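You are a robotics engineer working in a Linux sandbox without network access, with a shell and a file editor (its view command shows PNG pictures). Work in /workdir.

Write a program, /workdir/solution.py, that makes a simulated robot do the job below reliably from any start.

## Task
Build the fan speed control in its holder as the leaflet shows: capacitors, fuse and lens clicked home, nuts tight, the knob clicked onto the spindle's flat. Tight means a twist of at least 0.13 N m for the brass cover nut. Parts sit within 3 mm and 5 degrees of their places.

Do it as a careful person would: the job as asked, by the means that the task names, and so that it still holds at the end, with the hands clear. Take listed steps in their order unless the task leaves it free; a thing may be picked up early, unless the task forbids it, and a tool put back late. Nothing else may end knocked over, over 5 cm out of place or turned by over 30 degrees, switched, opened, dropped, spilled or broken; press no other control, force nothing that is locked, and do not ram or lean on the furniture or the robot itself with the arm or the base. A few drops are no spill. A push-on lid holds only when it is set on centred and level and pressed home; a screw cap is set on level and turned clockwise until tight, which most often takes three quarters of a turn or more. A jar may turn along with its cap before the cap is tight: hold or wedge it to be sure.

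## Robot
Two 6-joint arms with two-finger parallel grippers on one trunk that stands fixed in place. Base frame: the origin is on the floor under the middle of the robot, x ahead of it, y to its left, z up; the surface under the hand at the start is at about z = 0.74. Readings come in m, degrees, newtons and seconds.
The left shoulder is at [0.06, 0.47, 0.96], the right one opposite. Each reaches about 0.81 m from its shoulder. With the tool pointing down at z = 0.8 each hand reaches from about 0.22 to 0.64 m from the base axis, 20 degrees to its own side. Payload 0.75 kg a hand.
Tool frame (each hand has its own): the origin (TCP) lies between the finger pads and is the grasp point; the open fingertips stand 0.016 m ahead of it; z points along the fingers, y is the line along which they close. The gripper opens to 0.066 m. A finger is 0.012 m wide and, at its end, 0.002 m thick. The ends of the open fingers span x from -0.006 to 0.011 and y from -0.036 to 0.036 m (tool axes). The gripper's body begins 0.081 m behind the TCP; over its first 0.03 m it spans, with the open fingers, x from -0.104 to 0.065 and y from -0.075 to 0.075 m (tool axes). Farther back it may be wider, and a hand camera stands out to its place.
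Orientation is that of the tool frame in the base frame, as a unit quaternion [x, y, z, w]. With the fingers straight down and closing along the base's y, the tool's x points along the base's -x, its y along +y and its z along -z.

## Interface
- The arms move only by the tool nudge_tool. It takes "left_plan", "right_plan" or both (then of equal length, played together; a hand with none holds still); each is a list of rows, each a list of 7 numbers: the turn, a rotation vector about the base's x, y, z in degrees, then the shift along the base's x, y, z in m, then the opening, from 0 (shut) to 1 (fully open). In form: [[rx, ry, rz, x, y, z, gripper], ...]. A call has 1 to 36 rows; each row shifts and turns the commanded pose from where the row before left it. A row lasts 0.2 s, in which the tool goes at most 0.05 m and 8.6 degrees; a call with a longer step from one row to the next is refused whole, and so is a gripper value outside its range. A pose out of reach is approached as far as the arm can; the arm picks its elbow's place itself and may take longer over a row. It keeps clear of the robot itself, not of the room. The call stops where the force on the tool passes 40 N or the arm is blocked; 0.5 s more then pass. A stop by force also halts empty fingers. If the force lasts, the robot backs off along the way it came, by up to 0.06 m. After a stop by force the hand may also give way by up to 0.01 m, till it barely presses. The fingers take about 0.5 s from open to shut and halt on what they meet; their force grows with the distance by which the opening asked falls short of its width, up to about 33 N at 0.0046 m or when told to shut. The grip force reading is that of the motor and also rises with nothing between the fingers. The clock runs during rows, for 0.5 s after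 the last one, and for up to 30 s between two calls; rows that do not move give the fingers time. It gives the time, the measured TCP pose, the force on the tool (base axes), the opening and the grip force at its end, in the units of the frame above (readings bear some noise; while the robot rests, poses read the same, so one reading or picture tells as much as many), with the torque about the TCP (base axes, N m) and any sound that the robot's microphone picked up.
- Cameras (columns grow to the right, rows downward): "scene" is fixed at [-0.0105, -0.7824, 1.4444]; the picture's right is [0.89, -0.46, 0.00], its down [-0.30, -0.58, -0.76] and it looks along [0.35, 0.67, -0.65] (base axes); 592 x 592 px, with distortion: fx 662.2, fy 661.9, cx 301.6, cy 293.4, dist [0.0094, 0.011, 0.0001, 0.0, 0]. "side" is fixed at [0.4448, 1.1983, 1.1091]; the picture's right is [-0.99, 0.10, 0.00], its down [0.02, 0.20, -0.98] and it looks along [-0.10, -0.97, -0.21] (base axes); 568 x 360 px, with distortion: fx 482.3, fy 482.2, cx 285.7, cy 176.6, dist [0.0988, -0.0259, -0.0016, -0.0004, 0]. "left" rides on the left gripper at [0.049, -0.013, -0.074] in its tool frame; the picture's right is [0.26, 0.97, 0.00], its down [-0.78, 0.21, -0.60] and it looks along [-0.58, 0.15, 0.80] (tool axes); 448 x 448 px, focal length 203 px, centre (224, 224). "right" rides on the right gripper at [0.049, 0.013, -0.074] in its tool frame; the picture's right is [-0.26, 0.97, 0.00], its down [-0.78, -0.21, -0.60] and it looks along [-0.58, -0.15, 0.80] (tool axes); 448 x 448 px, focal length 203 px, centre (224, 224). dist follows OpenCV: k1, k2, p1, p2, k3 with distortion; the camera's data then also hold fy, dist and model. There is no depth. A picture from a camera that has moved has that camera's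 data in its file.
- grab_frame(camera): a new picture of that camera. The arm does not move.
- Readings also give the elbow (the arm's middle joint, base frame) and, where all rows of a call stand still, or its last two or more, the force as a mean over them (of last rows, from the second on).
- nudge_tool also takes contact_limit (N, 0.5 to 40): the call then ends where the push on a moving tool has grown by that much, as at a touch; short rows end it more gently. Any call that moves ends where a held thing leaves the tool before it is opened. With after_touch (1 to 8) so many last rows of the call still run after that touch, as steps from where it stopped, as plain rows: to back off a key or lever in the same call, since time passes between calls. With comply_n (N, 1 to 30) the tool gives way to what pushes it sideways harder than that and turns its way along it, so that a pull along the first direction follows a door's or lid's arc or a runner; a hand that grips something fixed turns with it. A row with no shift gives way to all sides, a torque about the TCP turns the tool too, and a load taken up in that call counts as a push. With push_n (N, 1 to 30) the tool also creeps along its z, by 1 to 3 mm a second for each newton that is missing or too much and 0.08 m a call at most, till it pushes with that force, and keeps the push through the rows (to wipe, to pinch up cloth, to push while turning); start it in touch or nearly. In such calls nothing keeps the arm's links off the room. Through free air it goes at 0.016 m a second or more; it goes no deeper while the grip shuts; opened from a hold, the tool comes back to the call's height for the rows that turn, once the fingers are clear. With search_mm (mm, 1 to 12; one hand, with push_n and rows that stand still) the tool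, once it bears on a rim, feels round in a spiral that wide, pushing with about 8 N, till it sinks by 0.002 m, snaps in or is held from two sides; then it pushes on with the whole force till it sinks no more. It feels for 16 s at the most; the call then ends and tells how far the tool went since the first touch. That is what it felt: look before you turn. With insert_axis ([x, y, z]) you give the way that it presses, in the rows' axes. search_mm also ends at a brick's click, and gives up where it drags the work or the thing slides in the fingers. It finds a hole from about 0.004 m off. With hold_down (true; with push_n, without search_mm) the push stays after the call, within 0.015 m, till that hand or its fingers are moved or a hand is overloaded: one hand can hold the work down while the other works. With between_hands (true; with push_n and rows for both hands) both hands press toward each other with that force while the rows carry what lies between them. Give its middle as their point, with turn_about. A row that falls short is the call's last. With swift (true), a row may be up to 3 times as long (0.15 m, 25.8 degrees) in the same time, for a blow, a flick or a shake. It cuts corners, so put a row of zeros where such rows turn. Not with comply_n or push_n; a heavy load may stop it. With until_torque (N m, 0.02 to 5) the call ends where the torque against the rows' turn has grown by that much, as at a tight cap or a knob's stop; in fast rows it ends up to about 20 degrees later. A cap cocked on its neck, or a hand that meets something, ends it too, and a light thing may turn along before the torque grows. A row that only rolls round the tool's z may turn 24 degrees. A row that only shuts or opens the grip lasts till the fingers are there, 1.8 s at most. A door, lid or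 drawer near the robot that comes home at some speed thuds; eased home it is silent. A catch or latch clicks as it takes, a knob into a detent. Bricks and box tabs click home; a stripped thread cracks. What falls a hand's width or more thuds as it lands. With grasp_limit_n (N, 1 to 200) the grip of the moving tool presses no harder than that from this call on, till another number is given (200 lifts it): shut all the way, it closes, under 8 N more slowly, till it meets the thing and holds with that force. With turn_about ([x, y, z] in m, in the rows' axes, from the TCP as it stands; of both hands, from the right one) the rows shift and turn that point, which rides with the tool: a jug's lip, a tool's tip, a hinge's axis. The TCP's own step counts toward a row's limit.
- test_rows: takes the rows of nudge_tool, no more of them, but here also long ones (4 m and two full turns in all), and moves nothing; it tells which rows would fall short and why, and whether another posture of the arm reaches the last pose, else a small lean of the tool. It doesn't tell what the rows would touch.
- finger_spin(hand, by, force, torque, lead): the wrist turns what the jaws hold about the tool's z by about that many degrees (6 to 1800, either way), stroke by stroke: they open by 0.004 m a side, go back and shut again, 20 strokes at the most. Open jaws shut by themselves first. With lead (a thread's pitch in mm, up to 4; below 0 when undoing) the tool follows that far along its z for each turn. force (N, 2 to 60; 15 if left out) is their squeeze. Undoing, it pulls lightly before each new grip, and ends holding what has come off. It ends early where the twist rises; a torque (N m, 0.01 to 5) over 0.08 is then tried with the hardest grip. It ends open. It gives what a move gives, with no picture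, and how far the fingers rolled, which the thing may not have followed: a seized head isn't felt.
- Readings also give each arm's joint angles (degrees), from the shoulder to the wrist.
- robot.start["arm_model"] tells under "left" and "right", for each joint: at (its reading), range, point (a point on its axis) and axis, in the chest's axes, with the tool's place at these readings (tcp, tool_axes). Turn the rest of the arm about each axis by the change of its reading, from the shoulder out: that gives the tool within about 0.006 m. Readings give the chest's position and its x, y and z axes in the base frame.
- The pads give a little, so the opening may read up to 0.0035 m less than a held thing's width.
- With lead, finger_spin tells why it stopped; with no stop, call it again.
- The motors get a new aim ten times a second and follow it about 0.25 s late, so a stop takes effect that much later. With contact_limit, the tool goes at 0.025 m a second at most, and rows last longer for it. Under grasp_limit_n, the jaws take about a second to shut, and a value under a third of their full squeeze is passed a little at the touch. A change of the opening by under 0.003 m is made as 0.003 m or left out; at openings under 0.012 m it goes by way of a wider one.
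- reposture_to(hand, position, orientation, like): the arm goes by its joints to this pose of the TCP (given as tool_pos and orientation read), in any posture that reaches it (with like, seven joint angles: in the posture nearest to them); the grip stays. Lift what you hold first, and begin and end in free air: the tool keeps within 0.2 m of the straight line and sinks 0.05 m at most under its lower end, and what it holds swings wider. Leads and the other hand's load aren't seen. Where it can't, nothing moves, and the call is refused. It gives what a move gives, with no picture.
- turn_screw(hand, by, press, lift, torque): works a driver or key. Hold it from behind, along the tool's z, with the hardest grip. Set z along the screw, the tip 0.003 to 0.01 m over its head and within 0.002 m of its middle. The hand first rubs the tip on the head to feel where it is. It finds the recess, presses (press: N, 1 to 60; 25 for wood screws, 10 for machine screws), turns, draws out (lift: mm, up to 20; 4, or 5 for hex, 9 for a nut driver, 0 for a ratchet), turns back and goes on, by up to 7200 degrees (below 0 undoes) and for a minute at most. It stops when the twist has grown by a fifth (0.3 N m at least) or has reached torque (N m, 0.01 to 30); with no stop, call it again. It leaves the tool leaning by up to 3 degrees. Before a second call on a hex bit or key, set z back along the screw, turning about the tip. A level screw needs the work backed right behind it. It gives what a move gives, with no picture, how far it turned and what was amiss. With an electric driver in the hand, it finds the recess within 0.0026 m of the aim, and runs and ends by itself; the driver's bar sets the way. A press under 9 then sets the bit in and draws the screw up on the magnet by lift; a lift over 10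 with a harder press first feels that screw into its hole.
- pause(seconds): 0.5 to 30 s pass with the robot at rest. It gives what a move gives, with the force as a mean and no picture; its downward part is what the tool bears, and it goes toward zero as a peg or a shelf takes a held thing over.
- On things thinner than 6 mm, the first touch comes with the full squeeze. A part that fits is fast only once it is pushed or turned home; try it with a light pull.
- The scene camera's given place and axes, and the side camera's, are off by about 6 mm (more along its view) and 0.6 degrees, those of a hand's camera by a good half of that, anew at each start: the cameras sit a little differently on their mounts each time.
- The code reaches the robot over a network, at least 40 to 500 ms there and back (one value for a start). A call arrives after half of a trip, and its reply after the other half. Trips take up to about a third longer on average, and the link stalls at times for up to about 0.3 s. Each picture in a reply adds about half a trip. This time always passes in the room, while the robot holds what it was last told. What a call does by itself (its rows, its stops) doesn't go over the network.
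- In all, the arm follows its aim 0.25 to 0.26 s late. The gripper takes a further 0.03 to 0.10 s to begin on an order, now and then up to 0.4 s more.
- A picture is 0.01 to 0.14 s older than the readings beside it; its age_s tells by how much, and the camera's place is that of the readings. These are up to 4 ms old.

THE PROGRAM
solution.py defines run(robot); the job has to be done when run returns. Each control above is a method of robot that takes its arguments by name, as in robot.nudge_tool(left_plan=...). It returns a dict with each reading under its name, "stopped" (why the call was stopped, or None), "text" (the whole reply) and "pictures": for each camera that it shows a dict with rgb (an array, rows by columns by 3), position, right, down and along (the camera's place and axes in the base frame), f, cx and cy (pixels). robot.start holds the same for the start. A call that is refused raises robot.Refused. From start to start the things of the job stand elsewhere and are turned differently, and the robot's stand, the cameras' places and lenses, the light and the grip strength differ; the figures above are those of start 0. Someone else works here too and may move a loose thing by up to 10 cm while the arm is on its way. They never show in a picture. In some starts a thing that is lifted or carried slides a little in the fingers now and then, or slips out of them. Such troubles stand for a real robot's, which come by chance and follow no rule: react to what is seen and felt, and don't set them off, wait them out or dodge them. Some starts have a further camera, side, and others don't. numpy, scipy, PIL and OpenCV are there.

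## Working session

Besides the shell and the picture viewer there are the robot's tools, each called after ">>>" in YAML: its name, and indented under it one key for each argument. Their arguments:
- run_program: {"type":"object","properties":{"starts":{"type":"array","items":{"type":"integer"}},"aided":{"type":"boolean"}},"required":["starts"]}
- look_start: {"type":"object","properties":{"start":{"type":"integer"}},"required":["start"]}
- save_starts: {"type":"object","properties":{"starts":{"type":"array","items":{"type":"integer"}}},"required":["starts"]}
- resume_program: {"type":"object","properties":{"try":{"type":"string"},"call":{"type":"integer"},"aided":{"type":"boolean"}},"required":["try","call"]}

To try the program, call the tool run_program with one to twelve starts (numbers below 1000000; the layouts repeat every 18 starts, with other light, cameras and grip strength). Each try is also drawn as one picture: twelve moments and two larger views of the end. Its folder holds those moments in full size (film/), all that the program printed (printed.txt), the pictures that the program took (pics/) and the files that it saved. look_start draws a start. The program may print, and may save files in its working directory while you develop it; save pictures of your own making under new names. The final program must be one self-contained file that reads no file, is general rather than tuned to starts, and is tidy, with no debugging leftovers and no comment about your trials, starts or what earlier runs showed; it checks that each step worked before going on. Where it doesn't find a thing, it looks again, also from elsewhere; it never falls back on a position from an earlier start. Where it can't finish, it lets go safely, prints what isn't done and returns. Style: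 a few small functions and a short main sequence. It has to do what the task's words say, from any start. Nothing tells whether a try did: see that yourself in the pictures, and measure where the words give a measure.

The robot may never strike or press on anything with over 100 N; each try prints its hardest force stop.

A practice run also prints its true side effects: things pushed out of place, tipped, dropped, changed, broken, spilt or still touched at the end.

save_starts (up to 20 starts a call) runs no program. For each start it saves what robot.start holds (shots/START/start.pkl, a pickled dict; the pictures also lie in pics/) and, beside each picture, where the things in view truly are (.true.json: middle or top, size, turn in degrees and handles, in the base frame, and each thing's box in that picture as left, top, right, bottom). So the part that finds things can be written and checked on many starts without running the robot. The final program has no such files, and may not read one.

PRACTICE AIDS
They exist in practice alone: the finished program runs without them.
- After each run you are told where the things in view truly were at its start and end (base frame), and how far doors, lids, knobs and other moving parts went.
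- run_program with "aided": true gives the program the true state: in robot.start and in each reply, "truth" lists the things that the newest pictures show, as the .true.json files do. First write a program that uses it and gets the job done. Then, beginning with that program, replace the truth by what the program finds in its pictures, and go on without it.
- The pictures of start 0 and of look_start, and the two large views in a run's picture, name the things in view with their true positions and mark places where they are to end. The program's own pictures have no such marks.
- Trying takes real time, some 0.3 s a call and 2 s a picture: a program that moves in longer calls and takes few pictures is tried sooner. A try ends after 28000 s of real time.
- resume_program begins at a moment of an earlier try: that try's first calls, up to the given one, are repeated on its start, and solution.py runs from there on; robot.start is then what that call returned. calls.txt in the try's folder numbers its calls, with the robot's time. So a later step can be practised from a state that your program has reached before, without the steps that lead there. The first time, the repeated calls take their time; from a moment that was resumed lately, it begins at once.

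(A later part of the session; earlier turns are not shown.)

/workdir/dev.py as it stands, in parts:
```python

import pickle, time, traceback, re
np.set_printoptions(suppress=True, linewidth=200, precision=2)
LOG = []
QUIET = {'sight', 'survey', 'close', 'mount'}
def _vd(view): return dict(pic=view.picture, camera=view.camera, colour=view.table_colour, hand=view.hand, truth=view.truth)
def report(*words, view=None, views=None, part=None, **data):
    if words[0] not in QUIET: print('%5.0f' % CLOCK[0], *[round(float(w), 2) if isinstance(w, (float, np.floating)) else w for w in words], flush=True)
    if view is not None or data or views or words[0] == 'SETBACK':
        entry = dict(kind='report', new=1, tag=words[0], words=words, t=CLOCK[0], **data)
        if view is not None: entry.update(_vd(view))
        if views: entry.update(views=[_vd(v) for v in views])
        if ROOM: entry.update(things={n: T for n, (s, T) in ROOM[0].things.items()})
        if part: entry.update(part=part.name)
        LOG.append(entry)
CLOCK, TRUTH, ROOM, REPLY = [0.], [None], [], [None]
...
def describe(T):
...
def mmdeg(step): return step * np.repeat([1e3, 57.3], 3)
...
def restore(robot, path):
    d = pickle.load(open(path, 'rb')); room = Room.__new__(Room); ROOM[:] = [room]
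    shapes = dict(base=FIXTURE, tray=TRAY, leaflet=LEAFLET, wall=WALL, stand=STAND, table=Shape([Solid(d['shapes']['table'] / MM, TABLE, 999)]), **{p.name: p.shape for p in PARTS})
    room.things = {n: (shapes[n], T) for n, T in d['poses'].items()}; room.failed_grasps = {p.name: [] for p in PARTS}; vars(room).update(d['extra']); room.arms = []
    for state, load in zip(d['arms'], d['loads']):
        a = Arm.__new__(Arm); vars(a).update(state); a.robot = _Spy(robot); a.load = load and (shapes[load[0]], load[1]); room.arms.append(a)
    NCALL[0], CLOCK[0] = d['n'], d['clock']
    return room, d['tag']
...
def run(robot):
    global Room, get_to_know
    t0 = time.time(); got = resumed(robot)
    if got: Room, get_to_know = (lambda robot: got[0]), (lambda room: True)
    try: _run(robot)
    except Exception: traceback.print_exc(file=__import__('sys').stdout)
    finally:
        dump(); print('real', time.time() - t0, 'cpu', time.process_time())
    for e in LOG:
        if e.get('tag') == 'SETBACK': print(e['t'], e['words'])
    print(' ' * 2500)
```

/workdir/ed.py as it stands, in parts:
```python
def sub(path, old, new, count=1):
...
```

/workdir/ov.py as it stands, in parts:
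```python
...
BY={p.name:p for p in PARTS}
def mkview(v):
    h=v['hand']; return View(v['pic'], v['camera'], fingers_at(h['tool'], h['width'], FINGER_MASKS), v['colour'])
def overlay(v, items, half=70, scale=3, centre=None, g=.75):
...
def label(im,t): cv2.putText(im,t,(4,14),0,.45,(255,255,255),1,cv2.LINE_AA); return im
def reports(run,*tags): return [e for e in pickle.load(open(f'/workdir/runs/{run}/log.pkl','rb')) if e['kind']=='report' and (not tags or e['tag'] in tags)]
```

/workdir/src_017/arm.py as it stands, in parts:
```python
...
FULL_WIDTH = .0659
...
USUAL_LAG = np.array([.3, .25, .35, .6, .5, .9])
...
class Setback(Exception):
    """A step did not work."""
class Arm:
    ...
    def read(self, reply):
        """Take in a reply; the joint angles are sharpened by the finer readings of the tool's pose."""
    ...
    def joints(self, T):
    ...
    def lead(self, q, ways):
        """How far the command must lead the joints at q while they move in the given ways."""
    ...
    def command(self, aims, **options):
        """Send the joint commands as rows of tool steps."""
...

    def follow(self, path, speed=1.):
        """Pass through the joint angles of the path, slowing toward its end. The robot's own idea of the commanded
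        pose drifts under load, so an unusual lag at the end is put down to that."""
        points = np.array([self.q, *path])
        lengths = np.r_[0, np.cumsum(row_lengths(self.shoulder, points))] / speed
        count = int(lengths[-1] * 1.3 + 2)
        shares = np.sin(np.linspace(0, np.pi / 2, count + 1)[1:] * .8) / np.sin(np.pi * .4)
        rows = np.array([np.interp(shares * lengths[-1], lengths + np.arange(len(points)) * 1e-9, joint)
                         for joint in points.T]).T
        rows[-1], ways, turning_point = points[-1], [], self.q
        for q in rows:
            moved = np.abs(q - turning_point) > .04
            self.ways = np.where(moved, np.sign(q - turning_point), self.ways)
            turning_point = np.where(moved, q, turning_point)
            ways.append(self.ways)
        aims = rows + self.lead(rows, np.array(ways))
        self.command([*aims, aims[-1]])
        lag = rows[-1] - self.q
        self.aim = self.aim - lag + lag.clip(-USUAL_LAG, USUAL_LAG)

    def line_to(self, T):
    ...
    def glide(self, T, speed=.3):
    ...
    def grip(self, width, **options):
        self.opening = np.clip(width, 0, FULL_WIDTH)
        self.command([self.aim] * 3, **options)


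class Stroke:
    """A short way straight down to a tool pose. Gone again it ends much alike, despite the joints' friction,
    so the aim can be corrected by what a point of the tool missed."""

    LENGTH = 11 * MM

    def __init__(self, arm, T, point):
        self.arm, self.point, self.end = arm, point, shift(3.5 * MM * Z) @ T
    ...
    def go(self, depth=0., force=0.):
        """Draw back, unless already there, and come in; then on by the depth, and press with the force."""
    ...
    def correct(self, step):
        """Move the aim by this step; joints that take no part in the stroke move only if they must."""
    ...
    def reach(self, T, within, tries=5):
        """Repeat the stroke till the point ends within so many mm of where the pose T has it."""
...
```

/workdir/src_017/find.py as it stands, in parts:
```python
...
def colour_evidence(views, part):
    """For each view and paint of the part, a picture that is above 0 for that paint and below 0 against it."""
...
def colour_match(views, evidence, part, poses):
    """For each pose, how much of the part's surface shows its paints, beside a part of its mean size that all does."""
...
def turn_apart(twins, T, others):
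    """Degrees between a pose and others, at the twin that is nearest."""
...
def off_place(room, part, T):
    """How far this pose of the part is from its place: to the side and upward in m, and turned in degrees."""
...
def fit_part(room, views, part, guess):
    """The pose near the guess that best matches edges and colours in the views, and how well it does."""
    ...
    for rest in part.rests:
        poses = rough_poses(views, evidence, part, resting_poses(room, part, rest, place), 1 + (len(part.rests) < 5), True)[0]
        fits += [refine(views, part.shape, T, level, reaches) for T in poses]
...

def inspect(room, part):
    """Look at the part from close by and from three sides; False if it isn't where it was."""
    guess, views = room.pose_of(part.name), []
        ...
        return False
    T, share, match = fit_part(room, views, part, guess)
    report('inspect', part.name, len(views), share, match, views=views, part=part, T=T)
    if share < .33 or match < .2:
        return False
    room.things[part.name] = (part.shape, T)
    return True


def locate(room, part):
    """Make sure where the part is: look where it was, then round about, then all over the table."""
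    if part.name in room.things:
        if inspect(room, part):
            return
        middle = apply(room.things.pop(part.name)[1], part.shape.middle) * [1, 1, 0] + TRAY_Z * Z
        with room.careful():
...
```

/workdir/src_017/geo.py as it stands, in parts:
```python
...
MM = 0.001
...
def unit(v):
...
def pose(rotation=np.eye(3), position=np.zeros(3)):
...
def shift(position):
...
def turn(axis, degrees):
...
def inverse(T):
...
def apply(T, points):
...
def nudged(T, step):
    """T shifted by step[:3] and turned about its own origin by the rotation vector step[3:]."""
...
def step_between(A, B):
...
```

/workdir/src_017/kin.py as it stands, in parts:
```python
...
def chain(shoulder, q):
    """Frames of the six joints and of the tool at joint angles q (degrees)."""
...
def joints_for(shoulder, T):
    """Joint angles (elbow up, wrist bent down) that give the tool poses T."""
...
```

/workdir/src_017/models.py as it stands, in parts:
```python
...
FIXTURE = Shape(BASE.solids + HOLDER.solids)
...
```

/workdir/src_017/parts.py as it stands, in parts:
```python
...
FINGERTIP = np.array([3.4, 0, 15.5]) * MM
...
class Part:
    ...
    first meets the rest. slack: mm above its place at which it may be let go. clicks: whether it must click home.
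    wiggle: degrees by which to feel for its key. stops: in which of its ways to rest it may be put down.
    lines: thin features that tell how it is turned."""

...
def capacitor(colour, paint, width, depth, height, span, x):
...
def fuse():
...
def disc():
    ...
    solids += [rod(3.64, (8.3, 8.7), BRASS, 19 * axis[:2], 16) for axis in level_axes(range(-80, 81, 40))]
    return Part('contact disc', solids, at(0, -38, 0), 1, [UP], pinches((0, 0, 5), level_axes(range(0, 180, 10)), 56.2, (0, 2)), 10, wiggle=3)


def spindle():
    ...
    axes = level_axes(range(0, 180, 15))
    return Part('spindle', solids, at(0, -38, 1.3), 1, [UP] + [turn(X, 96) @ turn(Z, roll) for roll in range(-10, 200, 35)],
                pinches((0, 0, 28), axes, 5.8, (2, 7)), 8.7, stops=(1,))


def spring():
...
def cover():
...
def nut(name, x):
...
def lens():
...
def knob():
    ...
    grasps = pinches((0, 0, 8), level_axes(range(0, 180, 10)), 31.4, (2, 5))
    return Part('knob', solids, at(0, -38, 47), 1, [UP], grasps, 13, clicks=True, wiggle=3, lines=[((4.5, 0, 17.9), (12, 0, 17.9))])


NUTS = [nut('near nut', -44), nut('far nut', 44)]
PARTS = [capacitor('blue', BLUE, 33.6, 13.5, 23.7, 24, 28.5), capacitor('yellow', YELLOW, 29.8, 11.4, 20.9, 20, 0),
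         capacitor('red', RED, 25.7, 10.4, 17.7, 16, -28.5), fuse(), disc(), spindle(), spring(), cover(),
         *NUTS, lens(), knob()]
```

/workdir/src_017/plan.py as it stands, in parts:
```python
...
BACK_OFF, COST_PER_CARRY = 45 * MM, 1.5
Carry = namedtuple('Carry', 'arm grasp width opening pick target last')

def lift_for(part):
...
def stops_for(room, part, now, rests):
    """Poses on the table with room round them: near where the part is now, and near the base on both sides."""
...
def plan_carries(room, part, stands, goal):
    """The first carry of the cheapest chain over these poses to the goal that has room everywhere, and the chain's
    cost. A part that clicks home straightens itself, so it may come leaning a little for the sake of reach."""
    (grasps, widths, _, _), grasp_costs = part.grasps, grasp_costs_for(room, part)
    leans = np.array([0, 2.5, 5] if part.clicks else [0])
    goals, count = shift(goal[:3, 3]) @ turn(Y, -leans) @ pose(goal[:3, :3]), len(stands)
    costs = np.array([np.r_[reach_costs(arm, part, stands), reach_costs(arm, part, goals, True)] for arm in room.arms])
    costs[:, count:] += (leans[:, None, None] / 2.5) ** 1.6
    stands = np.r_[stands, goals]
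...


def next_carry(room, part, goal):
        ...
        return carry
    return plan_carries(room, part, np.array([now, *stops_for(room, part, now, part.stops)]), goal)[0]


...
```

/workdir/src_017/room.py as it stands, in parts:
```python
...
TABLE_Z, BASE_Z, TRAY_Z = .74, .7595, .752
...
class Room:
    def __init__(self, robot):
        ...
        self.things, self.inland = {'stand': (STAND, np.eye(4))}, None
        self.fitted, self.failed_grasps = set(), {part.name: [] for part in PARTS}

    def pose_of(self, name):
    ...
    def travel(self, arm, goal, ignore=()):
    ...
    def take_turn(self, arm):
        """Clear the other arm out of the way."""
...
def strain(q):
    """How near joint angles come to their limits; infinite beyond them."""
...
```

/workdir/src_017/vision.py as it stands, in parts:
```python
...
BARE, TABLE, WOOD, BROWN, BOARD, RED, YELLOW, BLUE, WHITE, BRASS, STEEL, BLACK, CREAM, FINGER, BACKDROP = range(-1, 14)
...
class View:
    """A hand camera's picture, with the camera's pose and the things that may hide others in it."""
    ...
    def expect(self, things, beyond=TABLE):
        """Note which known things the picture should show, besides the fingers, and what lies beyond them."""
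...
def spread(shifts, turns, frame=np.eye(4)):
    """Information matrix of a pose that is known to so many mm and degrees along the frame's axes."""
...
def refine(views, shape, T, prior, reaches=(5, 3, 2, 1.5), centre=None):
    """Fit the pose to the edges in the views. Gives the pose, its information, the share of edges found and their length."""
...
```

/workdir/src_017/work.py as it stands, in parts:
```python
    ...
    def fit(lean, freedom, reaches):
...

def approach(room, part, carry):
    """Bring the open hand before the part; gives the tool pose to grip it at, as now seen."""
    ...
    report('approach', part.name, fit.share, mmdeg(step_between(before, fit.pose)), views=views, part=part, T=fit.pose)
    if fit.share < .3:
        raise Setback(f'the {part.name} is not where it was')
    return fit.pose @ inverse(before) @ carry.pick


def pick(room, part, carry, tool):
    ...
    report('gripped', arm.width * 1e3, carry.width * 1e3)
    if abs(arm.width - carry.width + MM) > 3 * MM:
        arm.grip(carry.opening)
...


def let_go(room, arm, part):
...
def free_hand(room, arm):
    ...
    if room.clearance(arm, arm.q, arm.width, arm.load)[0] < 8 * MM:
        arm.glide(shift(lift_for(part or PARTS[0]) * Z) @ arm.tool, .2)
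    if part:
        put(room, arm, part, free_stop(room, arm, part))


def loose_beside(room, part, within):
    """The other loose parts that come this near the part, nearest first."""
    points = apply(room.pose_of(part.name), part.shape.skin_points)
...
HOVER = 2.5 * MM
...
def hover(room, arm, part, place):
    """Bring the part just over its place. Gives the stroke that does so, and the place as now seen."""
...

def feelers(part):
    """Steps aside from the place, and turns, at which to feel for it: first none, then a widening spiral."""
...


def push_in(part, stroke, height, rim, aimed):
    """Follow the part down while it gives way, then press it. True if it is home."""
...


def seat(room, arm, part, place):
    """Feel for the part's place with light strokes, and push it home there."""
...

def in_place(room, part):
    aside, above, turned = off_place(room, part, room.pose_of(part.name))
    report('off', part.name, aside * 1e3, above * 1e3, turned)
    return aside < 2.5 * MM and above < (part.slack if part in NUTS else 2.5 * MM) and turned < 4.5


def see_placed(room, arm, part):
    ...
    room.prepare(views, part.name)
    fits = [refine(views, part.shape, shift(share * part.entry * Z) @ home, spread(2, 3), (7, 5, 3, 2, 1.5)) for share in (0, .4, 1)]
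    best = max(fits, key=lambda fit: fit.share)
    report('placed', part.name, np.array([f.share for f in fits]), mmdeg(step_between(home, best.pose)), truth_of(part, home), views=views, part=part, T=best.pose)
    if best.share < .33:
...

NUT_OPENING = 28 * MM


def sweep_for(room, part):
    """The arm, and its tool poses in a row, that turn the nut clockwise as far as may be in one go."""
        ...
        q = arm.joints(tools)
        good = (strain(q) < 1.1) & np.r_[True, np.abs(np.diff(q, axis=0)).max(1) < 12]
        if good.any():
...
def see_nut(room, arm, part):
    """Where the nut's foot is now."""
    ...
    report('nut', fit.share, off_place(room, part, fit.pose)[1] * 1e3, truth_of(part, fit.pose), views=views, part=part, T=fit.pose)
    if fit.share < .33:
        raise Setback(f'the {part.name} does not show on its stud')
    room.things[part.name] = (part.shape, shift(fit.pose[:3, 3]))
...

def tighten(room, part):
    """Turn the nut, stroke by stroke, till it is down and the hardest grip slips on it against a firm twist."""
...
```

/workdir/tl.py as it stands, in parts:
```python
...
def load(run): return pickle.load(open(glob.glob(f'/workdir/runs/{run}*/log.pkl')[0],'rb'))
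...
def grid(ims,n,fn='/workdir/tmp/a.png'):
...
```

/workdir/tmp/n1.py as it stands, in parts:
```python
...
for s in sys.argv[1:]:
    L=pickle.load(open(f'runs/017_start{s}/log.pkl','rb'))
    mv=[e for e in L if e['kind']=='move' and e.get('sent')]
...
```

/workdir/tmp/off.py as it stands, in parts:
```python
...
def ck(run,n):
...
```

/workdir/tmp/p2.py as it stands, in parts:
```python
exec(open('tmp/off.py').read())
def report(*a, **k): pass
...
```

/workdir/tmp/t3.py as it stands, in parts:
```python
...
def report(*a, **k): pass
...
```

```bash
cd /workdir && cat ed.py && cat src/geo.py | sed -n 1,60p && grep -n "def look_at" -A28 src/setup.py
```

```text
def sub(path, old, new, count=1):
    s = open(path).read()
    assert old in s, (path, old)
    open(path, 'w').write(s.replace(old, new, count))
from collections import namedtuple
from contextlib import contextmanager
from functools import cached_property
from itertools import product

import numpy as np
import cv2
from scipy.optimize import least_squares
from scipy.spatial import ConvexHull
from scipy.spatial.transform import Rotation

MM = 0.001
X, Y, Z = np.eye(3)


# ---------------------------------------------------------------- poses (4 x 4, single or stacked)

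def unit(v):
    return v / np.maximum(np.linalg.norm(v, axis=-1, keepdims=True), 1e-12)


def pose(rotation=np.eye(3), position=np.zeros(3)):
    rotation, position = np.asarray(rotation, float), np.asarray(position, float)
    out = np.zeros(np.broadcast_shapes(rotation.shape[:-2], position.shape[:-1]) + (4, 4))
    out[..., :3, :3], out[..., :3, 3], out[..., 3, 3] = rotation, position, 1
    return out


def shift(position):
    return pose(position=position)


def turn(axis, degrees):
    angle, K = np.radians(np.asarray(degrees, float))[..., None, None], cross_matrix(axis)
    return pose(np.eye(3) + np.sin(angle) * K + (1 - np.cos(angle)) * (K @ K))


def inverse(T):
    back = np.swapaxes(T[..., :3, :3], -1, -2)
    return pose(back, -(back @ T[..., :3, 3:])[..., 0])


def apply(T, points):
    return points @ np.swapaxes(T[..., :3, :3], -1, -2) + (T[:3, 3] if T.ndim == 2 else T[..., None, :3, 3])


def nudged(T, step):
    """T shifted by step[:3] and turned about its own origin by the rotation vector step[3:]."""
    return pose(Rotation.from_rotvec(step[3:]).as_matrix() @ T[:3, :3], T[:3, 3] + step[:3])


def step_between(A, B):
    between = B[..., :3, :3] @ np.swapaxes(A[..., :3, :3], -1, -2)
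    vector = Rotation.from_matrix(between.reshape(-1, 3, 3)).as_rotvec().reshape(between.shape[:-1])
    return np.concatenate([B[..., :3, 3] - A[..., :3, 3], vector], -1)


def cross_matrix(v):
    return np.array([[0, -v[2], v[1]], [v[2], 0, -v[0]], [-v[1], v[0], 0]])
109:def look_at(room, arm, target, distance, unlike=(), row=-.45):
110-    """A picture of the target from as straight above as the arm can, or from a new side; None if out of reach."""
111-    poses = lookouts(arm, target, distance, range(-180, 180, 15), range(0, 56, 9), (0, 180), row)
112-    q = arm.joints(poses)
113-    sights = unit(target - (poses @ arm.mount)[:, :3, 3])
114-    cost = strain(q) + 2 * (1 + sights[:, 2]) + np.abs(q - arm.q).max(1) / 250
115-    for view in unlike:
116-        cost += 3 * np.exp(-(np.linalg.norm(sights - unit(target - view.camera[:3, 3]), axis=1) / .45) ** 2)
117-    for k in np.argsort(cost)[:60]:
118-        if np.isfinite(cost[k]) and room.clearance(arm, q[k], arm.opening, arm.load)[0] > 10 * MM:
119-            room.take_turn(arm)
120-            if room.route(arm, q[k]) is not None:
121-                room.travel(arm, q[k])
122-                return arm.look()
123-    return None
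124-
125-
126-def survey(room, arm):
127-    """Pictures of the arm's half of the table."""
128-    views = []
129-    for k, across in enumerate((.02, .17, .32, .47)):
130-        for ahead in (-.11, .05)[::(-1) ** k]:
131-            view = look_at(room, arm, room.pose_of('base')[:3, 3] + [ahead, across * arm.sign, 0], .22)
132-            views += [view] if view else []
133-    return views
134-
135-
136-def get_to_know(room):
137-    """Calibrate both arms on the base, and find the furniture and the parts."""
```

```bash
cd /workdir && cat > tmp/ed1.py <<'EOF'
from ed import sub
P='src/plan.py'
sub(P,"""Carry = namedtuple(""","""# Turns of a plug, with their costs, that bring the wrist of a slanting hand nearer to its shoulder.
SKEWS = [(np.eye(4), 0)] + [(turn(unit(np.array(axis)), angle), (angle / 2) ** 1.6) for angle in (2, 4)
                            for axis in ((1, 0, 1), (-1, 0, -1), (0, -1, 1), (0, -1, -1))]
Carry = namedtuple(""")
sub(P,"""cost. A part that clicks home straightens itself, so it may come leaning a little for the sake of reach.""","""cost. A plug straightens itself in its sockets, so it may come a little askew for the sake of reach.""")
sub(P,"""    leans = np.array([0, 2.5, 5] if part.clicks else [0])
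    goals, count = shift(goal[:3, 3]) @ turn(Y, -leans) @ pose(goal[:3, :3]), len(stands)
""","""    skews, skew_costs = (np.array(column) for column in zip(*(SKEWS if part in PLUGS else SKEWS[:1])))
    goals, count = shift(goal[:3, 3]) @ skews @ pose(goal[:3, :3]), len(stands)
""")
sub(P,"""(leans[:, None, None] / 2.5) ** 1.6""","""skew_costs[:, None, None]""")
sub(P,"""    return plan_carries(room, part, np.array([now, *stops_for(room, part, now, part.stops)]), goal)[0]""",
"""    stops = [stop for stop in stops_for(room, part, now, part.stops)
             if np.linalg.norm(stop[:3, 3] - now[:3, 3]) > .02 or turn_apart(part.twins, now, stop) > 10]
    return plan_carries(room, part, np.array([now, *stops]), goal)[0]""")
sub('src/parts.py',"""NUTS = [nut('near nut', -44), nut('far nut', 44)]
PARTS = [capacitor('blue', BLUE, 33.6, 13.5, 23.7, 24, 28.5), capacitor('yellow', YELLOW, 29.8, 11.4, 20.9, 20, 0),
         capacitor('red', RED, 25.7, 10.4, 17.7, 16, -28.5), fuse(), disc(), spindle(), spring(), cover(),
         *NUTS, lens(), knob()]""","""PLUGS = [capacitor('blue', BLUE, 33.6, 13.5, 23.7, 24, 28.5), capacitor('yellow', YELLOW, 29.8, 11.4, 20.9, 20, 0),
         capacitor('red', RED, 25.7, 10.4, 17.7, 16, -28.5), fuse()]
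NUTS = [nut('near nut', -44), nut('far nut', 44)]
PARTS = [*PLUGS, disc(), spindle(), spring(), cover(), *NUTS, lens(), knob()]""")
F='src/find.py'
sub(F,"""def inspect(room, part):
    \"\"\"Look at the part from close by and from three sides; False if it isn't where it was.\"\"\"""","""def inspect(room, part, least_share=.33):
    \"\"\"Look at the part from close by and from three sides; False if it isn't where it was.\"\"\"""")
sub(F,"""    T, share, match = fit_part(room, views, part, guess)
    report('inspect', part.name, len(views), share, match, views=views, part=part, T=T)
    if share < .33 or match < .2:
        return False
    room.things[part.name] = (part.shape, T)
    return True""","""    T, share, match = fit_part(room, views, part, guess)
    if np.linalg.norm(apply(T, part.shape.middle) - middle) > 8 * MM:
        T, share, match = max([(T, share, match), fit_part(room, views, part, T)], key=lambda fit: fit[1])
    report('inspect', part.name, len(views), share, match, views=views, part=part, T=T)
    if share < least_share or match < .2 and off_place(room, part, T)[0] > 4 * MM:
        return False
    sunk = TABLE_Z - apply(T, part.shape.corners)[:, 2].min()
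    room.things[part.name] = (part.shape, shift(max(sunk, 0) * Z) @ T)
    return True""")
sub(F,"""        if inspect(room, part):
            return
        middle""","""        if inspect(room, part, .42):
            return
        middle""")
W='src/work.py'
sub(W,"""    if abs(arm.width - carry.width + MM) > 3 * MM:""","""    if not -3 * MM - carry.width / 20 < arm.width - carry.width < 2 * MM:""")
sub(W,"""above < (part.slack if part in NUTS else 2.5 * MM) and""","""above < max(part.slack, 3.5 * MM) and""")
sub(W,"""(strain(q) < 1.1) & np.r_""","""(strain(q) < 1.3) & (q[:, 2] > 30) & np.r_""")
EOF
./py tmp/ed1.py && ./mk dev.py && (timeout 570 ./py tmp/t3.py 017_start13 > tmp/o1.txt 2>&1 & timeout 570 ./py tmp/t3.py 017_start12 > tmp/o2.txt 2>&1; wait; cut -c1-200 tmp/o1.txt tmp/o2.txt)
```

```text
1983 solution.py
== 017_start13 [ 0.5657 -0.0139]
blue cap 14.8s r w34+20 [h45 t15 top]>[h90 t15 top] | l w34+20 [h-90 t45 low]>[h-2 t45 top] q2=40
yellow c 38.3s r w30+20 [h-144 t0 low]>[h-135 t0 top] | r w21+20 [h-45 t37 top]>[h-0 t53 low] | l w11+20 [h-90 t45 low]>[h-86 t45 top] q2=41
red capa 6.4s r w26+20 [h26 t23 low]>[h105 t23 low] | l w26+20 [h-75 t37 low]>[h1 t52 top] q2=61
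fuse     7.3s r w34+20 [h-169 t15 top]>[h90 t15 top] | l w34+20 [h-90 t37 top]>[h-89 t52 low] q2=49
contact  2.0s r w56+10 [h-17 t37 top]>[h91 t38 top] q2=43
spindle  0.7s r w6+20 [h-44 t37 top]>[h76 t38 top] q2=58
spring   3.0s r w13+20 [h45 t30 top]>[h16 t30 top] q2=57
cover    3.6s l w54+12 [h-112 t23 top]>[h-0 t23 top] | r w54+12 [h-0 t38 top]>[h1 t38 top] q2=57
near nut 1.0s r w18+13 [h86 t30 low]>[h76 t60 top] q2=79 | sweep r 110 h95 t35 low
far nut  0.8s r w18+20 [h-145 t30 top]>[h61 t60 low] q2=60 | sweep r 45 h60 t40 low
lens     1.5s r w16+20 [h76 t45 top]>[h31 t45 top] q2=46
knob     15.5s r w31+20 [h76 t23 top]>[h135 t22 top] | r w31+20 [h-35 t38 top]>[h11 t38 top] q2=64
== 017_start12 [ 0.575  -0.0711]
blue cap 21.0s r w34+20 [h18 t0 low]>[h135 t0 low] | r w34+20 [h-45 t45 low]>[h0 t45 top] q2=39
yellow c 16.4s r w21+20 [h50 t38 top]>[h-0 t52 low] | r w11+20 [h90 t45 low]>[h87 t45 top] q2=43
red capa 0.7s r w26+20 [h18 t38 top]>[h0 t52 low] q2=63
fuse     4.8s r w34+20 [h64 t24 top]>[h90 t30 top] | l w26+20 [h-90 t37 top]>[h-87 t53 low] q2=48
contact  22.3s l w56+10 [h-139 t7 top]>[h-95 t8 top] | r w56+10 [h25 t30 top]>[h70 t30 top] q2=65
spindle  0.8s r w6+20 [h-47 t37 top]>[h75 t38 top] q2=67
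spring   8.3s r w13+20 [h-45 t30 top]>[h0 t30 top] q2=64
cover    3.4s l w54+12 [h-7 t23 top]>[h-15 t23 top] | r w54+12 [h-15 t23 top]>[h0 t23 top] q2=55
near nut 1.0s r w18+20 [h-20 t38 low]>[h0 t52 top] q2=78 | sweep r 140 h105 t30 low
far nut  0.9s r w18+20 [h40 t30 low]>[h0 t60 top] q2=59 | sweep r 85 h75 t40 low
lens     0.7s r w16+20 [h56 t38 top]>[h60 t38 top] q2=50
knob     1.2s r w31+20 [h43 t30 top]>[h10 t30 top] q2=68
```

```bash
cd /workdir && cat > tmp/ed2.py <<'EOF'
from ed import sub
A='src/arm.py'
sub(A,"""    def follow(self, path, speed=1.):
        \"\"\"Pass through the joint angles of the path, slowing toward its end. The robot's own idea of the commanded
        pose drifts under load, so an unusual lag at the end is put down to that.\"\"\"""","""    def follow(self, path, speed=1., free=True):
        \"\"\"Pass through the joint angles of the path, slowing toward its end. The robot's own idea of the commanded
        pose drifts under load, so an unusual lag of a free hand at the end is put down to that.\"\"\"""")
sub(A,"""        lag = rows[-1] - self.q
        self.aim = self.aim - lag + lag.clip(-USUAL_LAG, USUAL_LAG)
""","""        if free:
            lag = rows[-1] - self.q
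            self.aim = self.aim - lag + lag.clip(-USUAL_LAG, USUAL_LAG)
""")
sub(A,"""        self.command([self.aim] * 3, **options)
""","""        self.command([self.aim] * 3, **options)

    def twist(self, doubtful):
        \"\"\"The torque about the vertical; from several readings if the first one is over the doubtful value.\"\"\"
        twists = [self.torque[2]]
        for _ in range(2 * (twists[0] > doubtful)):
            self.read(self.robot.pause(seconds=.5))
            twists.append(self.torque[2])
        return np.mean(twists)
""")
W='src/work.py'
s=open(W).read()
i=s.index('def tighten(room, part):')
s=s[:i]+'''def turn_hand(arm, foot, angles, limits):
    """Turn the hand about the nut in short pulls, till the twist passes the pull's limit. Gives the twists."""
    start, twists = arm.tool, []
    gripping = arm.opening == 0
    for pull, limit in zip(angles, limits):
        path = shift(foot - 3 * MM * gripping * Z) @ turn(Z, pull) @ shift(-foot) @ start
        arm.follow(arm.joints(path), .9, free=not gripping)
        twists.append(arm.twist(limit - TIGHT / 2))
        if twists[-1] > limit:
            break
    report('turned', arm.width * 1e3, np.array(twists), np.array(limits), apply(inverse(start), foot + 18 * MM * Z) * 1e3,
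           apply(inverse(arm.tool), foot + 18 * MM * Z) * 1e3, (arm.tool - start)[2, 3] * 1e3)
    return twists


def tighten(room, part):
    """Run the nut down stroke by stroke, till three strokes in a row end with the hardest grip slipping on it."""
    foot = room.pose_of(part.name)[:3, 3]
    room.things[part.name] = (part.shape, shift(foot))
    arm, tools = sweep_for(room, part)
    report('sweep', arm.side, len(tools) * 5, describe(tools[0]), describe(tools[-1]), arm.joints(tools)[:, 2].min())
    room.take_turn(arm)
    arm.opening = NUT_OPENING
    room.travel(arm, arm.joints(tools[0] @ shift(-BACK_OFF * Z)))
    tools, foot = shift(-foot) @ tools, see_nut(room, arm, part)
    room.screwed.add(part.name)
    angles = np.array_split(-5. * np.arange(1, len(tools)), (len(tools) + 5) // 7)
    running, firm, lag = [], 0, np.zeros(3)
    for _ in range(10 * 72 // len(tools) + 4):
        miss = apply(shift(foot) @ tools[0], FINGERTIP) - apply(arm.tool, FINGERTIP)
        if np.linalg.norm(miss) > 4 * MM:
            Stroke(arm, shift(foot) @ tools[0], FINGERTIP).reach(shift(foot) @ tools[0], (1.5, 1.5, 2))
        if running:
            lag += .5 * miss.clip(-4 * MM, 4 * MM)
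            arm.grip(0)
        down = running and off_place(room, part, shift(foot))[1] < 2.5 * MM
        limits = np.median(running, 0) + TIGHT if down else np.full(len(angles), np.inf)
        twists = turn_hand(arm, foot, angles, limits)
        running += [] if down else [twists]
        firm = firm + 1 if (twists > limits[:len(twists)]).any() else 0
        arm.grip(NUT_OPENING)
        if firm == 3:
            return arm.glide(arm.tool @ shift(-BACK_OFF * Z), .25)
        arm.follow(arm.joints(shift(foot + lag) @ tools[sum(map(len, angles[:len(twists)]))::-1]))
        foot = see_nut(room, arm, part)
    raise Setback(f'the {part.name} does not come tight')
'''
open(W,'w').write(s)
sub(W,"""NUT_OPENING = 28 * MM
""","""NUT_OPENING = 28 * MM
TIGHT = .11  # N m over the running twist; the pads slip at about twice as much
""")
sub(W,"""    if fit.share < .33:
        raise Setback(f'the {part.name} does not show on its stud')""","""    if fit.share < .3:
        raise Setback(f'the {part.name} does not show on its stud')""")
sub(W,"""        arm.glide(shift(lift_for(part or PARTS[0]) * Z) @ arm.tool, .2)
    if part:""","""        try:
            arm.glide(shift(lift_for(part or PARTS[0]) * Z) @ arm.tool, .2)
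        except Setback:
            if part:
                let_go(room, arm, part)
            raise
    if part:""")
sub(W,"""    report('off', part.name, aside * 1e3, above * 1e3, turned)
""","""    report('off', part.name, aside * 1e3, above * 1e3, turned)
    if part.name in room.screwed:
        return aside < 10 * MM
""")
sub('src/room.py',"""        self.fitted, self.failed_grasps = set(), {""","""        self.fitted, self.screwed, self.failed_grasps = set(), set(), {""")
sub('dev.py',"""room.failed_grasps = {p.name""","""room.screwed = set(); room.failed_grasps = {p.name""")
EOF
./py tmp/ed2.py && ./mk dev.py && cat > tmp/v1.py <<'EOF'
from ov import *
import time
ims=[]
for s in (0,3,4,8,12,16):
    for e in reports(f'017_start{s}','placed'):
        if e['part']!='spindle': continue
        p=BY['spindle']; views=[mkview(v) for v in e['views']]
        th=[(FIXTURE,e['things']['base'])]+[(BY[n].shape,T) for n,T in e['things'].items() if n in BY and n!='spindle']
        for v in views: v.expect(th,BACKDROP)
        home=e['things']['base']@p.place
        out=[]
        fits=[refine(views,p.shape,home@turn(Z,y),spread(2,(3,3,8)),(7,5,3,2,1.5)) for y in (0,-20,20,-40,40,-60,60,180)]
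        print(s,e['words'][-1][1],['%.2f/%.0f'%(f.share,np.degrees(step_between(home,f.pose)[5])) for f in fits])
        b=max(fits,key=lambda f:f.share)
        ims+=[label(overlay(v,[(p.shape,b.pose)],half=55,scale=2),str(s)) for v in views]
grid(ims,6)
EOF
./py tmp/v1.py
```

```text
2018 solution.py
0 -90.0 ['0.70/-0', '0.60/-22', '0.61/17', '0.64/-38', '0.60/37', '0.58/-56', '0.56/58', '0.67/177']
3 -90.0 ['0.75/-0', '0.60/-22', '0.57/17', '0.64/-40', '0.62/37', '0.58/-59', '0.63/73', '0.68/-179']
4 -90.0 ['0.68/-3', '0.69/-3', '0.71/2', '0.66/-50', '0.62/36', '0.66/-52', '0.59/58', '0.57/178']
8 -87.0 ['0.63/2', '0.56/-21', '0.63/2', '0.56/-40', '0.51/40', '0.50/-60', '0.49/64', '0.53/180']
12 -91.0 ['0.72/-1', '0.64/-21', '0.71/-0', '0.65/-39', '0.59/40', '0.62/-60', '0.57/48', '0.60/178']
16 -62.0 ['0.66/-4', '0.65/-24', '0.69/27', '0.64/-46', '0.69/28', '0.63/-47', '0.57/64', '0.56/-180']
```

View /workdir/tmp/a.png

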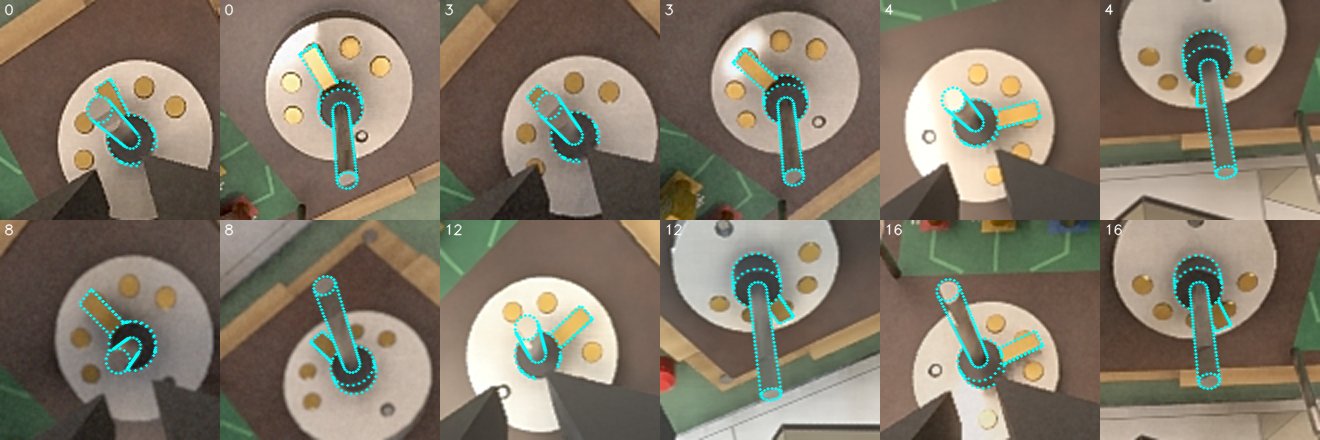

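```bash
cd /workdir && cat > tmp/v1.py <<'EOF'
from ov import *
ims=[]
p=BY['spindle']
for s in (0,3,4,8,12,16):
    for e in reports(f'017_start{s}','placed','inspect','approach','load'):
        if e['part']!='spindle': continue
        if e['tag']!='placed':
            if s==16: ims+=[label(overlay(v,[(p.shape,e['T'])],half=90 if e['tag']=='load' else 55,scale=1.22 if e['tag']=='load' else 2),e['tag']) for v in e['views']]; print(e['tag'],e['T'][:3,0].round(2),e['T'][:3,2].round(2))
            continue
        views=[mkview(v) for v in e['views']]
        th=[(FIXTURE,e['things']['base'])]+[(BY[n].shape,T) for n,T in e['things'].items() if n in BY and n!='spindle']
        for v in views: v.expect(th,BACKDROP)
        home=e['things']['base']@p.place
        ev=colour_evidence(views,p)
        fits=[refine(views,p.shape,home@turn(Z,y),spread(2,(3,3,8)),(7,5,3,2,1.5)) for y in (0,-20,20,-40,40,-60,60,180)]
        print(s,e['words'][-1][1],['%.2f %.2f/%.0f'%((f.share-.3)*f.length/fits[0].length,colour_match(views,ev,p,f.pose[None])[0],np.degrees(step_between(home,f.pose)[5])) for f in fits])
grid(ims,4)
EOF
./py tmp/v1.py
```

```text
0 -90.0 ['0.40 0.04/-0', '0.31 0.07/-22', '0.29 -0.02/17', '0.35 0.09/-38', '0.30 0.07/37', '0.29 0.10/-56', '0.26 0.06/58', '0.31 -0.01/177']
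3 -90.0 ['0.45 0.05/-0', '0.33 -0.05/-22', '0.29 0.01/17', '0.36 0.02/-40', '0.34 0.01/37', '0.31 0.06/-59', '0.33 0.08/73', '0.34 -0.04/-179']
4 -90.0 ['0.38 0.13/-3', '0.39 0.13/-3', '0.40 0.13/2', '0.34 0.09/-50', '0.33 0.09/36', '0.33 0.09/-52', '0.31 0.08/58', '0.30 0.08/178']
8 -87.0 ['0.33 0.23/2', '0.23 0.16/-21', '0.33 0.23/2', '0.25 0.14/-40', '0.21 0.20/40', '0.20 0.09/-60', '0.20 0.11/64', '0.22 -0.01/180']
12 -91.0 ['0.42 0.26/-1', '0.33 0.23/-21', '0.41 0.26/-0', '0.34 0.20/-39', '0.30 0.15/40', '0.29 0.10/-60', '0.28 0.13/48', '0.31 0.12/178']
inspect [0.74 0.62 0.26] [-0.62  0.78 -0.11]
approach [0.74 0.62 0.26] [-0.62  0.78 -0.11]
load [0.74 0.62 0.26] [-0.62  0.78 -0.11]
load [1.   0.01 0.01] [-0.01 -0.    1.  ]
load [ 1.    0.01 -0.  ] [ 0. -0.  1.]
16 -62.0 ['0.36 0.11/-4', '0.34 0.12/-24', '0.43 0.15/27', '0.35 0.05/-46', '0.43 0.15/28', '0.34 0.06/-47', '0.31 0.13/64', '0.31 0.07/-180']
```

View /workdir/tmp/a.png

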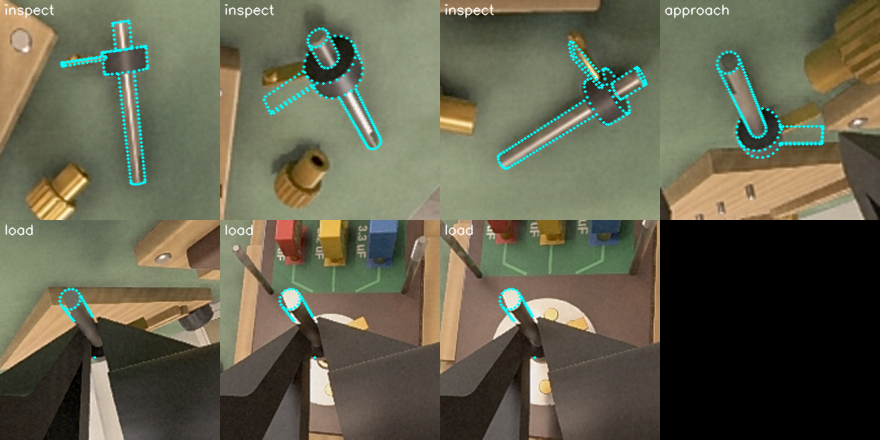

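```bash
cd /workdir && cat > tmp/ed3.py <<'EOF'
from ed import sub
sub('src/parts.py',"for roll in range(-10, 200, 35)]","for roll in (-10, 190)]")
sub('src/parts.py',"8.7, stops=(1,))","8.7, stops=(1, 2))")
sub('src/find.py',"1 + (len(part.rests) < 5), True)","2, True)")
W='src/work.py'
sub(W,"""    fits = [refine(views, part.shape, shift(share * part.entry * Z) @ home, spread(2, 3), (7, 5, 3, 2, 1.5)) for share in (0, .4, 1)]
    best = max(fits, key=lambda fit: fit.share)
""","""    guesses = [shift(share * part.entry * Z) @ home for share in (0, .4, 1)]
    guesses += list(home @ turn(Z, [-40, -20, 20, 40])) if part.name == 'spindle' else []
    fits = [refine(views, part.shape, guess, spread(2, (3, 3, 6)), (7, 5, 3, 2, 1.5)) for guess in guesses]
    best = max(fits, key=lambda fit: (fit.share - .3) * fit.length)
""")
s=open(W).read()
i,j=s.index('def feelers(part):'),s.index('def push_in(')
s=s[:i]+'''def feelers(part, radii):
    """Steps aside from the place, and turns, at which to feel for it: first none, then a spiral of these radii."""
    radii = np.r_[0, 0, 0, radii]
    count = np.arange(len(radii))
    return np.c_[radii[:, None] * MM * turn(Z, 137.5 * count)[:, :3, 0], np.zeros((len(radii), 2)),
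                 np.radians(part.wiggle) * (count % 3 - 1) * radii]


'''+s[j:]
i,j=s.index('def seat(room'),s.index('def in_place(')
s=s[:i]+'''def feel_home(arm, part, stroke, home, steps):
    """Try the steps with light strokes, and push the part home where it enters. True if it is in."""
    height = lambda: (arm.tool @ arm.load[1])[2, 3] - home[2, 3]
    landings, sunk = [part.entry], 0
    for step, following in zip(steps, np.roll(steps, -1, 0)):
        stroke.go(HOVER + 2.5 * MM, 2.5)
        miss = stroke.miss(nudged(home, step) @ inverse(arm.load[1])) * [1, 1, 0, 0, 0, 1]
        report('peck', step[:2] * 1e3, mmdeg(step_between(home, arm.tool @ arm.load[1])), arm.force)
        landings.append(height())
        rim = max(part.entry, np.percentile(landings, 70, method='lower'))
        if push_in(part, stroke, height, rim, np.linalg.norm(miss[:2]) < 1.3 * MM):
            return True
        sunk += height() < rim - part.entry / 2
        if sunk == 3:
            return not part.clicks
        stroke.correct(.5 * miss + following - step)
    return False


def seat(room, arm, part, place):
    """Feel for the part's place; failing that, rise, look afresh and feel more widely."""
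    for radii in np.linspace(.7, 1.9, 7), np.linspace(1.2, 3, 10):
        if feel_home(arm, part, *hover(room, arm, part, place), feelers(part, radii)):
            return
        arm.glide(shift(lift_for(part) * Z) @ arm.tool, .2)
    raise Setback(f'the {part.name} does not go home')


'''+s[j:]
open(W,'w').write(s)
sub('src/parts.py',"56.2, (0, 2)), 10, wiggle=3)","56.2, (0, 2)), 10, wiggle=2)")
sub('src/parts.py',"clicks=True, wiggle=3,","clicks=True, wiggle=3.5,")
sub('src/parts.py',"wiggle: degrees by which to feel for its key.","wiggle: degrees by which to feel for its key, for each mm of feeling sideways.")

D='dev.py'
sub(D,"""def _vd(view): return dict(pic=view.picture, camera=view.camera, colour=view.table_colour, hand=view.hand, truth=view.truth)""",
"""NV = [0]
def _vd(view):
    if not hasattr(view, 'file'):
        NV[0] += 1; view.file = os.path.abspath('v%d.png' % NV[0]); cv2.imwrite(view.file, view.picture['rgb'], [cv2.IMWRITE_PNG_COMPRESSION, 1])
    return dict(pic={k: v for k, v in view.picture.items() if k != 'rgb'}, file=view.file, camera=view.camera, colour=view.table_colour, hand=view.hand, truth=view.truth)
class Abort(Exception): pass
COUNT = {}""")
sub(D,"import pickle, time, traceback, re","import pickle, time, traceback, re, os")
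sub(D,"""    if view is not None or data or views""","""    if words[0] in ('SETBACK', 'carry', 'aside'):
        key = (words[0], len(ROOM[0].fitted)); COUNT[key] = COUNT.get(key, 0) + 1
        if COUNT[key] > (7 if words[0] == 'carry' else 3) or CLOCK[0] > 4300: raise Abort(key)
    if view is not None or data or views""")
sub(D,"""    except Exception: traceback""","""    except Abort as a: print('ABORT', a)
    except Exception: traceback""")
sub(D,"""    for e in LOG:
        if e.get('tag') == 'SETBACK': print(e['t'], e['words'])
    print(' ' * 2500)""","""    print(' ' * 2500)""")
sub('ov.py',"""    h=v['hand']; return View(v['pic'],""","""    h=v['hand']; return View(dict(v['pic'],rgb=cv2.imread(v['file'])) if 'file' in v else v['pic'],""")
EOF
./py tmp/ed3.py && ./mk dev.py && df -h /workdir | tail -1 && du -sh runs && ls runs/017_start12 | grep -v '^ck' && du -sh runs/017_start12/* | sort -h | tail -3; grep -n CK runs/017_start12/printed.txt | sed -n 8,14p
```

```text
2036 solution.py
/dev/vda        252G  5.9G   76G   8% /
4.2G	runs
calls.txt
film
film.png
log.pkl
pics
printed.txt
solution.py
2.3M	runs/017_start12/film
67M	runs/017_start12/pics
161M	runs/017_start12/log.pkl
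151:  790 CK 280 setback
180:  913 CK 325 done yellow capacitor
201:  996 CK 355 done red capacitor
276: 1363 CK 480 done fuse
316: 1538 CK 541 done contact disc
344: 1647 CK 578 done spindle
373: 1752 CK 616 done spring
```

```bash
cd /workdir && for d in runs/01[2-7]_*; do echo $d $(grep -E "^real" $d/printed.txt | cut -c1-60) $(tail -1 $d/calls.txt | cut -c1-50) $(ls $d/pics | wc -l); done; rm -f runs/00*/log.pkl
```

```text
runs/012_start1 102 113.8 s nudge_tool 8
runs/012_start7 102 122.5 s nudge_tool 8
runs/013_start0 real 274.7553071975708 real 531.1827182769775 178 469.4 s nudge_tool 136
runs/013_start1 real 252.12997174263 real 752.5718412399292 342 784.4 s grab_frame 218
runs/013_start4 real 260.65797185897827 real 643.4651081562042 276 667.2 s grab_frame 184
runs/014_start1 158 208.0 s nudge_tool 8
runs/015_start0 real 275.7918300628662 real 741.623589515686 214 643.1 s grab_frame 148
runs/015_start1 real 271.5014171600342 real 1440.8348953723907 474 1278.5 s nudge_tool 264
runs/015_start4 real 275.14506435394287 real 1462.3681111335754 462 1289.0 s nudge_tool 254
runs/016_start0 real 511.0380280017853 real 590.8430752754211 cpu 121.202758607 102 282.2 s grab_frame 98
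runs/016_start1 real 527.0436737537384 real 1316.158854484558 cpu 192.278063809 405 990.2 s grab_frame 232
runs/016_start12 real 538.2437360286713 real 1006.4795529842377 cpu 167.682270219 267 678.4 s nudge_tool 182
runs/016_start2 real 535.0009291172028 real 1353.5926966667175 cpu 176.527496068 374 987.0 s grab_frame 214
runs/016_start4 real 499.87254095077515 real 1280.8816030025482 cpu 188.571803337 354 909.9 s grab_frame 222
runs/016_start5 real 519.7204895019531 real 1245.4897058010101 cpu 205.70902897 351 956.2 s grab_frame 220
runs/016_start6 real 463.9881944656372 real 2333.1435627937317 cpu 190.777305672 696 1881.8 s grab_frame 346
runs/016_start9 real 472.35793232917786 real 1109.98544216156 cpu 172.163391322 326 836.1 s nudge_tool 204
runs/017_start0 real 2664.60582113266 cpu 545.739532238 861 2229.7 s nudge_tool 622
runs/017_start1 real 2045.5546753406525 cpu 338.561143699 635 1660.5 s nudge_tool 318
runs/017_start12 real 5490.478400468826 cpu 426.694509538 1336 3912.3 s nudge_tool 570
runs/017_start13 real 1320.7416558265686 cpu 269.560392231 359 912.1 s nudge_tool 204
runs/017_start16 real 4568.416633844376 cpu 430.713932469 1125 3272.1 s nudge_tool 520
runs/017_start3 real 2787.614221096039 cpu 480.802873723 913 2129.2 s nudge_tool 614
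runs/017_start4 real 4090.9413545131683 cpu 367.6707731 951 2758.9 s nudge_tool 432
runs/017_start8 real 4160.15580701828 cpu 386.933048867 989 2683.0 s nudge_tool 398
```

```bash
cd /workdir && cat > tmp/mock.py <<'EOF'
exec(open('tmp/off.py').read())
room=ck('017_start12',751); part=BY['near nut']
class M:
    def __init__(s,arm): s.arm=arm; s.T=chain(arm.shoulder,arm.aim)[6]; s.turned=0; s.g=1; s.t=0
    def reply(s,M=0):
        a=s.arm; q=joints_for(a.shoulder,s.T); q=q-a.lead(q,0*q); T=chain(a.shoulder,q)[6]
        j=q*[-a.sign,1,1,-a.sign,1,-a.sign]
        d=dict(orientation=Rotation.from_matrix(T[:3,:3]).as_quat(),tool_pos=T[:3,3],gripper_width=max(s.g*FULL_WIDTH,.0163),force=[0,0,0],torque=[0,0,s.M+np.random.normal()*.025])
        d['joint angles']=np.insert(j,2,0); CLOCK[0]=s.t
        return dict({f'{a.side}_{k}':v for k,v in d.items()},stopped=None)
    def nudge_tool(s,**k):
        rows=np.array(k[s.arm.side+'_plan']); s.t+=.2*len(rows)+.8
        for r in rows: s.T=nudged(s.T,np.r_[r[3:6],np.radians(r[:3])])
        s.g=rows[-1,6]; rz=rows[:,2].sum()
        if s.g==0: s.turned-=rz
        s.M=.1*(rz<0)+.2*(s.turned>2190 and s.g==0)
        return s.reply()
    def pause(s,seconds): s.t+=.8; return s.reply()
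for a in room.arms: a.robot=M(a)
home=(room.pose_of('base')@part.place)[:3,3]
def see_nut(room,arm,part): return home+Z*(4.5-min(arm.robot.turned,2190)/410)*MM
tighten(room,part); print([a.robot.turned for a in room.arms])
EOF
./py tmp/mock.py | cut -c1-150 | sed 's/  */ /g'
```

```text
 2104 sweep right 140 h105 t30 low h-30 t30 low 30.03
 9 stroke [ 4.8856 -0.9847 2.8482 0.1889 -0.5896 -0.4718]
 13 stroke [ 0.236 -0.0606 0.1342 0.6267 0.4123 0.0938]
 24 turned 28.0 [0.1168 0.0856 0.117 0.0967] [inf inf inf inf] [ 3.4885 -0.2305 11.3257] [-0.7476 -0.1776 10.8125] -2.51
 45 turned 16.3 [0.097 0.1111 0.1257 0.1087] [inf inf inf inf] [ 0.9086 0.3666 11.1803] [-4.3206 0.4792 9.5271] -4.06
 67 turned 16.3 [0.0724 0.1044 0.0998 0.0908] [inf inf inf inf] [ 3.3677 0.0075 12.7358] [-1.9423 0.1623 11.0128] -4.16
 88 turned 16.3 [0.1012 0.1019 0.1111 0.0876] [inf inf inf inf] [ 3.3183 -0.0255 12.0688] [-1.9961 0.1354 10.3423] -4.17
 109 turned 16.3 [0.0766 0.1222 0.0858 0.1329] [inf inf inf inf] [ 3.3423 -0.0082 11.782 ] [-1.9736 0.156 10.0539] -4.17
 130 turned 16.3 [0.0731 0.0458 0.1005 0.0827] [inf inf inf inf] [ 3.3558 0.0021 11.6395] [-1.9613 0.1701 9.9104] -4.17
 151 turned 16.3 [0.1169 0.117 0.1245 0.0968] [inf inf inf inf] [ 3.3633 0.008 11.5687] [-1.9548 0.1801 9.8389] -4.17
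 173 turned 16.3 [0.0707 0.136 0.0973 0.0911] [0.207 0.2144 0.2211 0.2067] [ 3.3674 0.0114 11.5335] [-1.9515 0.1877 9.8031] -4.18
 194 turned 16.3 [0.1004 0.0877 0.1228 0.0967] [0.207 0.2144 0.2211 0.2067] [ 3.3696 0.0133 11.5161] [-1.9501 0.1939 9.7851] -4.18
 215 turned 16.3 [0.1149 0.1442 0.084 0.108 ] [0.207 0.2144 0.2211 0.2067] [ 3.3708 0.0144 11.5074] [-1.9496 0.1992 9.7759] -4.18
 236 turned 16.3 [0.0438 0.1109 0.0814 0.0773] [0.207 0.2144 0.2211 0.2067] [ 3.3715 0.015 11.5031] [-1.9498 0.2042 9.7711] -4.18
 257 turned 16.3 [0.1233 0.118 0.1051 0.1167] [0.207 0.2144 0.2211 0.2067] [ 3.3719 0.0153 11.501 ] [-1.9502 0.2089 9.7684] -4.18
 280 turned 16.3 [0.114 0.0733 0.0851 0.0689] [0.207 0.2144 0.2211 0.2067] [ 3.372 0.0154 11.4999] [-1.9508 0.2134 9.7668] -4.18
 301 turned 16.3 [0.1 0.1256 0.0745 0.0989] [0.207 0.2144 0.2211 0.2067] [ 3.3721 0.0155 11.4994] [-1.9515 0.2179 9.7658] -4.18
 323 turned 16.3 [0.1173 0.0672 0.0939 0.1101] [0.207 0.2144 0.2211 0.2067] [ 3.3722 0.0156 11.4992] [-1.9522 0.2224 9.765 ] -4.18
 344 turned 16.3 [0.1035 0.0864 0.0889 0.1053] [0.207 0.2144 0.2211 0.2067] [ 3.3722 0.0156 11.499 ] [-1.953 0.2268 9.7643] -4.18
 367 turned 16.3 [0.1152 0.1004 0.0912 0.2971] [0.207 0.2144 0.2211 0.2067] [ 3.3722 0.0156 11.499 ] [-1.9538 0.2312 9.7637] -4.18
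 381 turned 16.3 [0.312] [0.207 0.2144 0.2211 0.2067] [ 3.3548 0.0159 11.4691] [ 9.7545 -2.0999 19.8416] 10.46
 390 turned 16.3 [0.2846] [0.207 0.2144 0.2211 0.2067] [ 3.2115 0.0196 11.224 ] [ 9.6121 -2.0954 19.5978] 10.46
[np.float64(2276.116657609369), 0]
```

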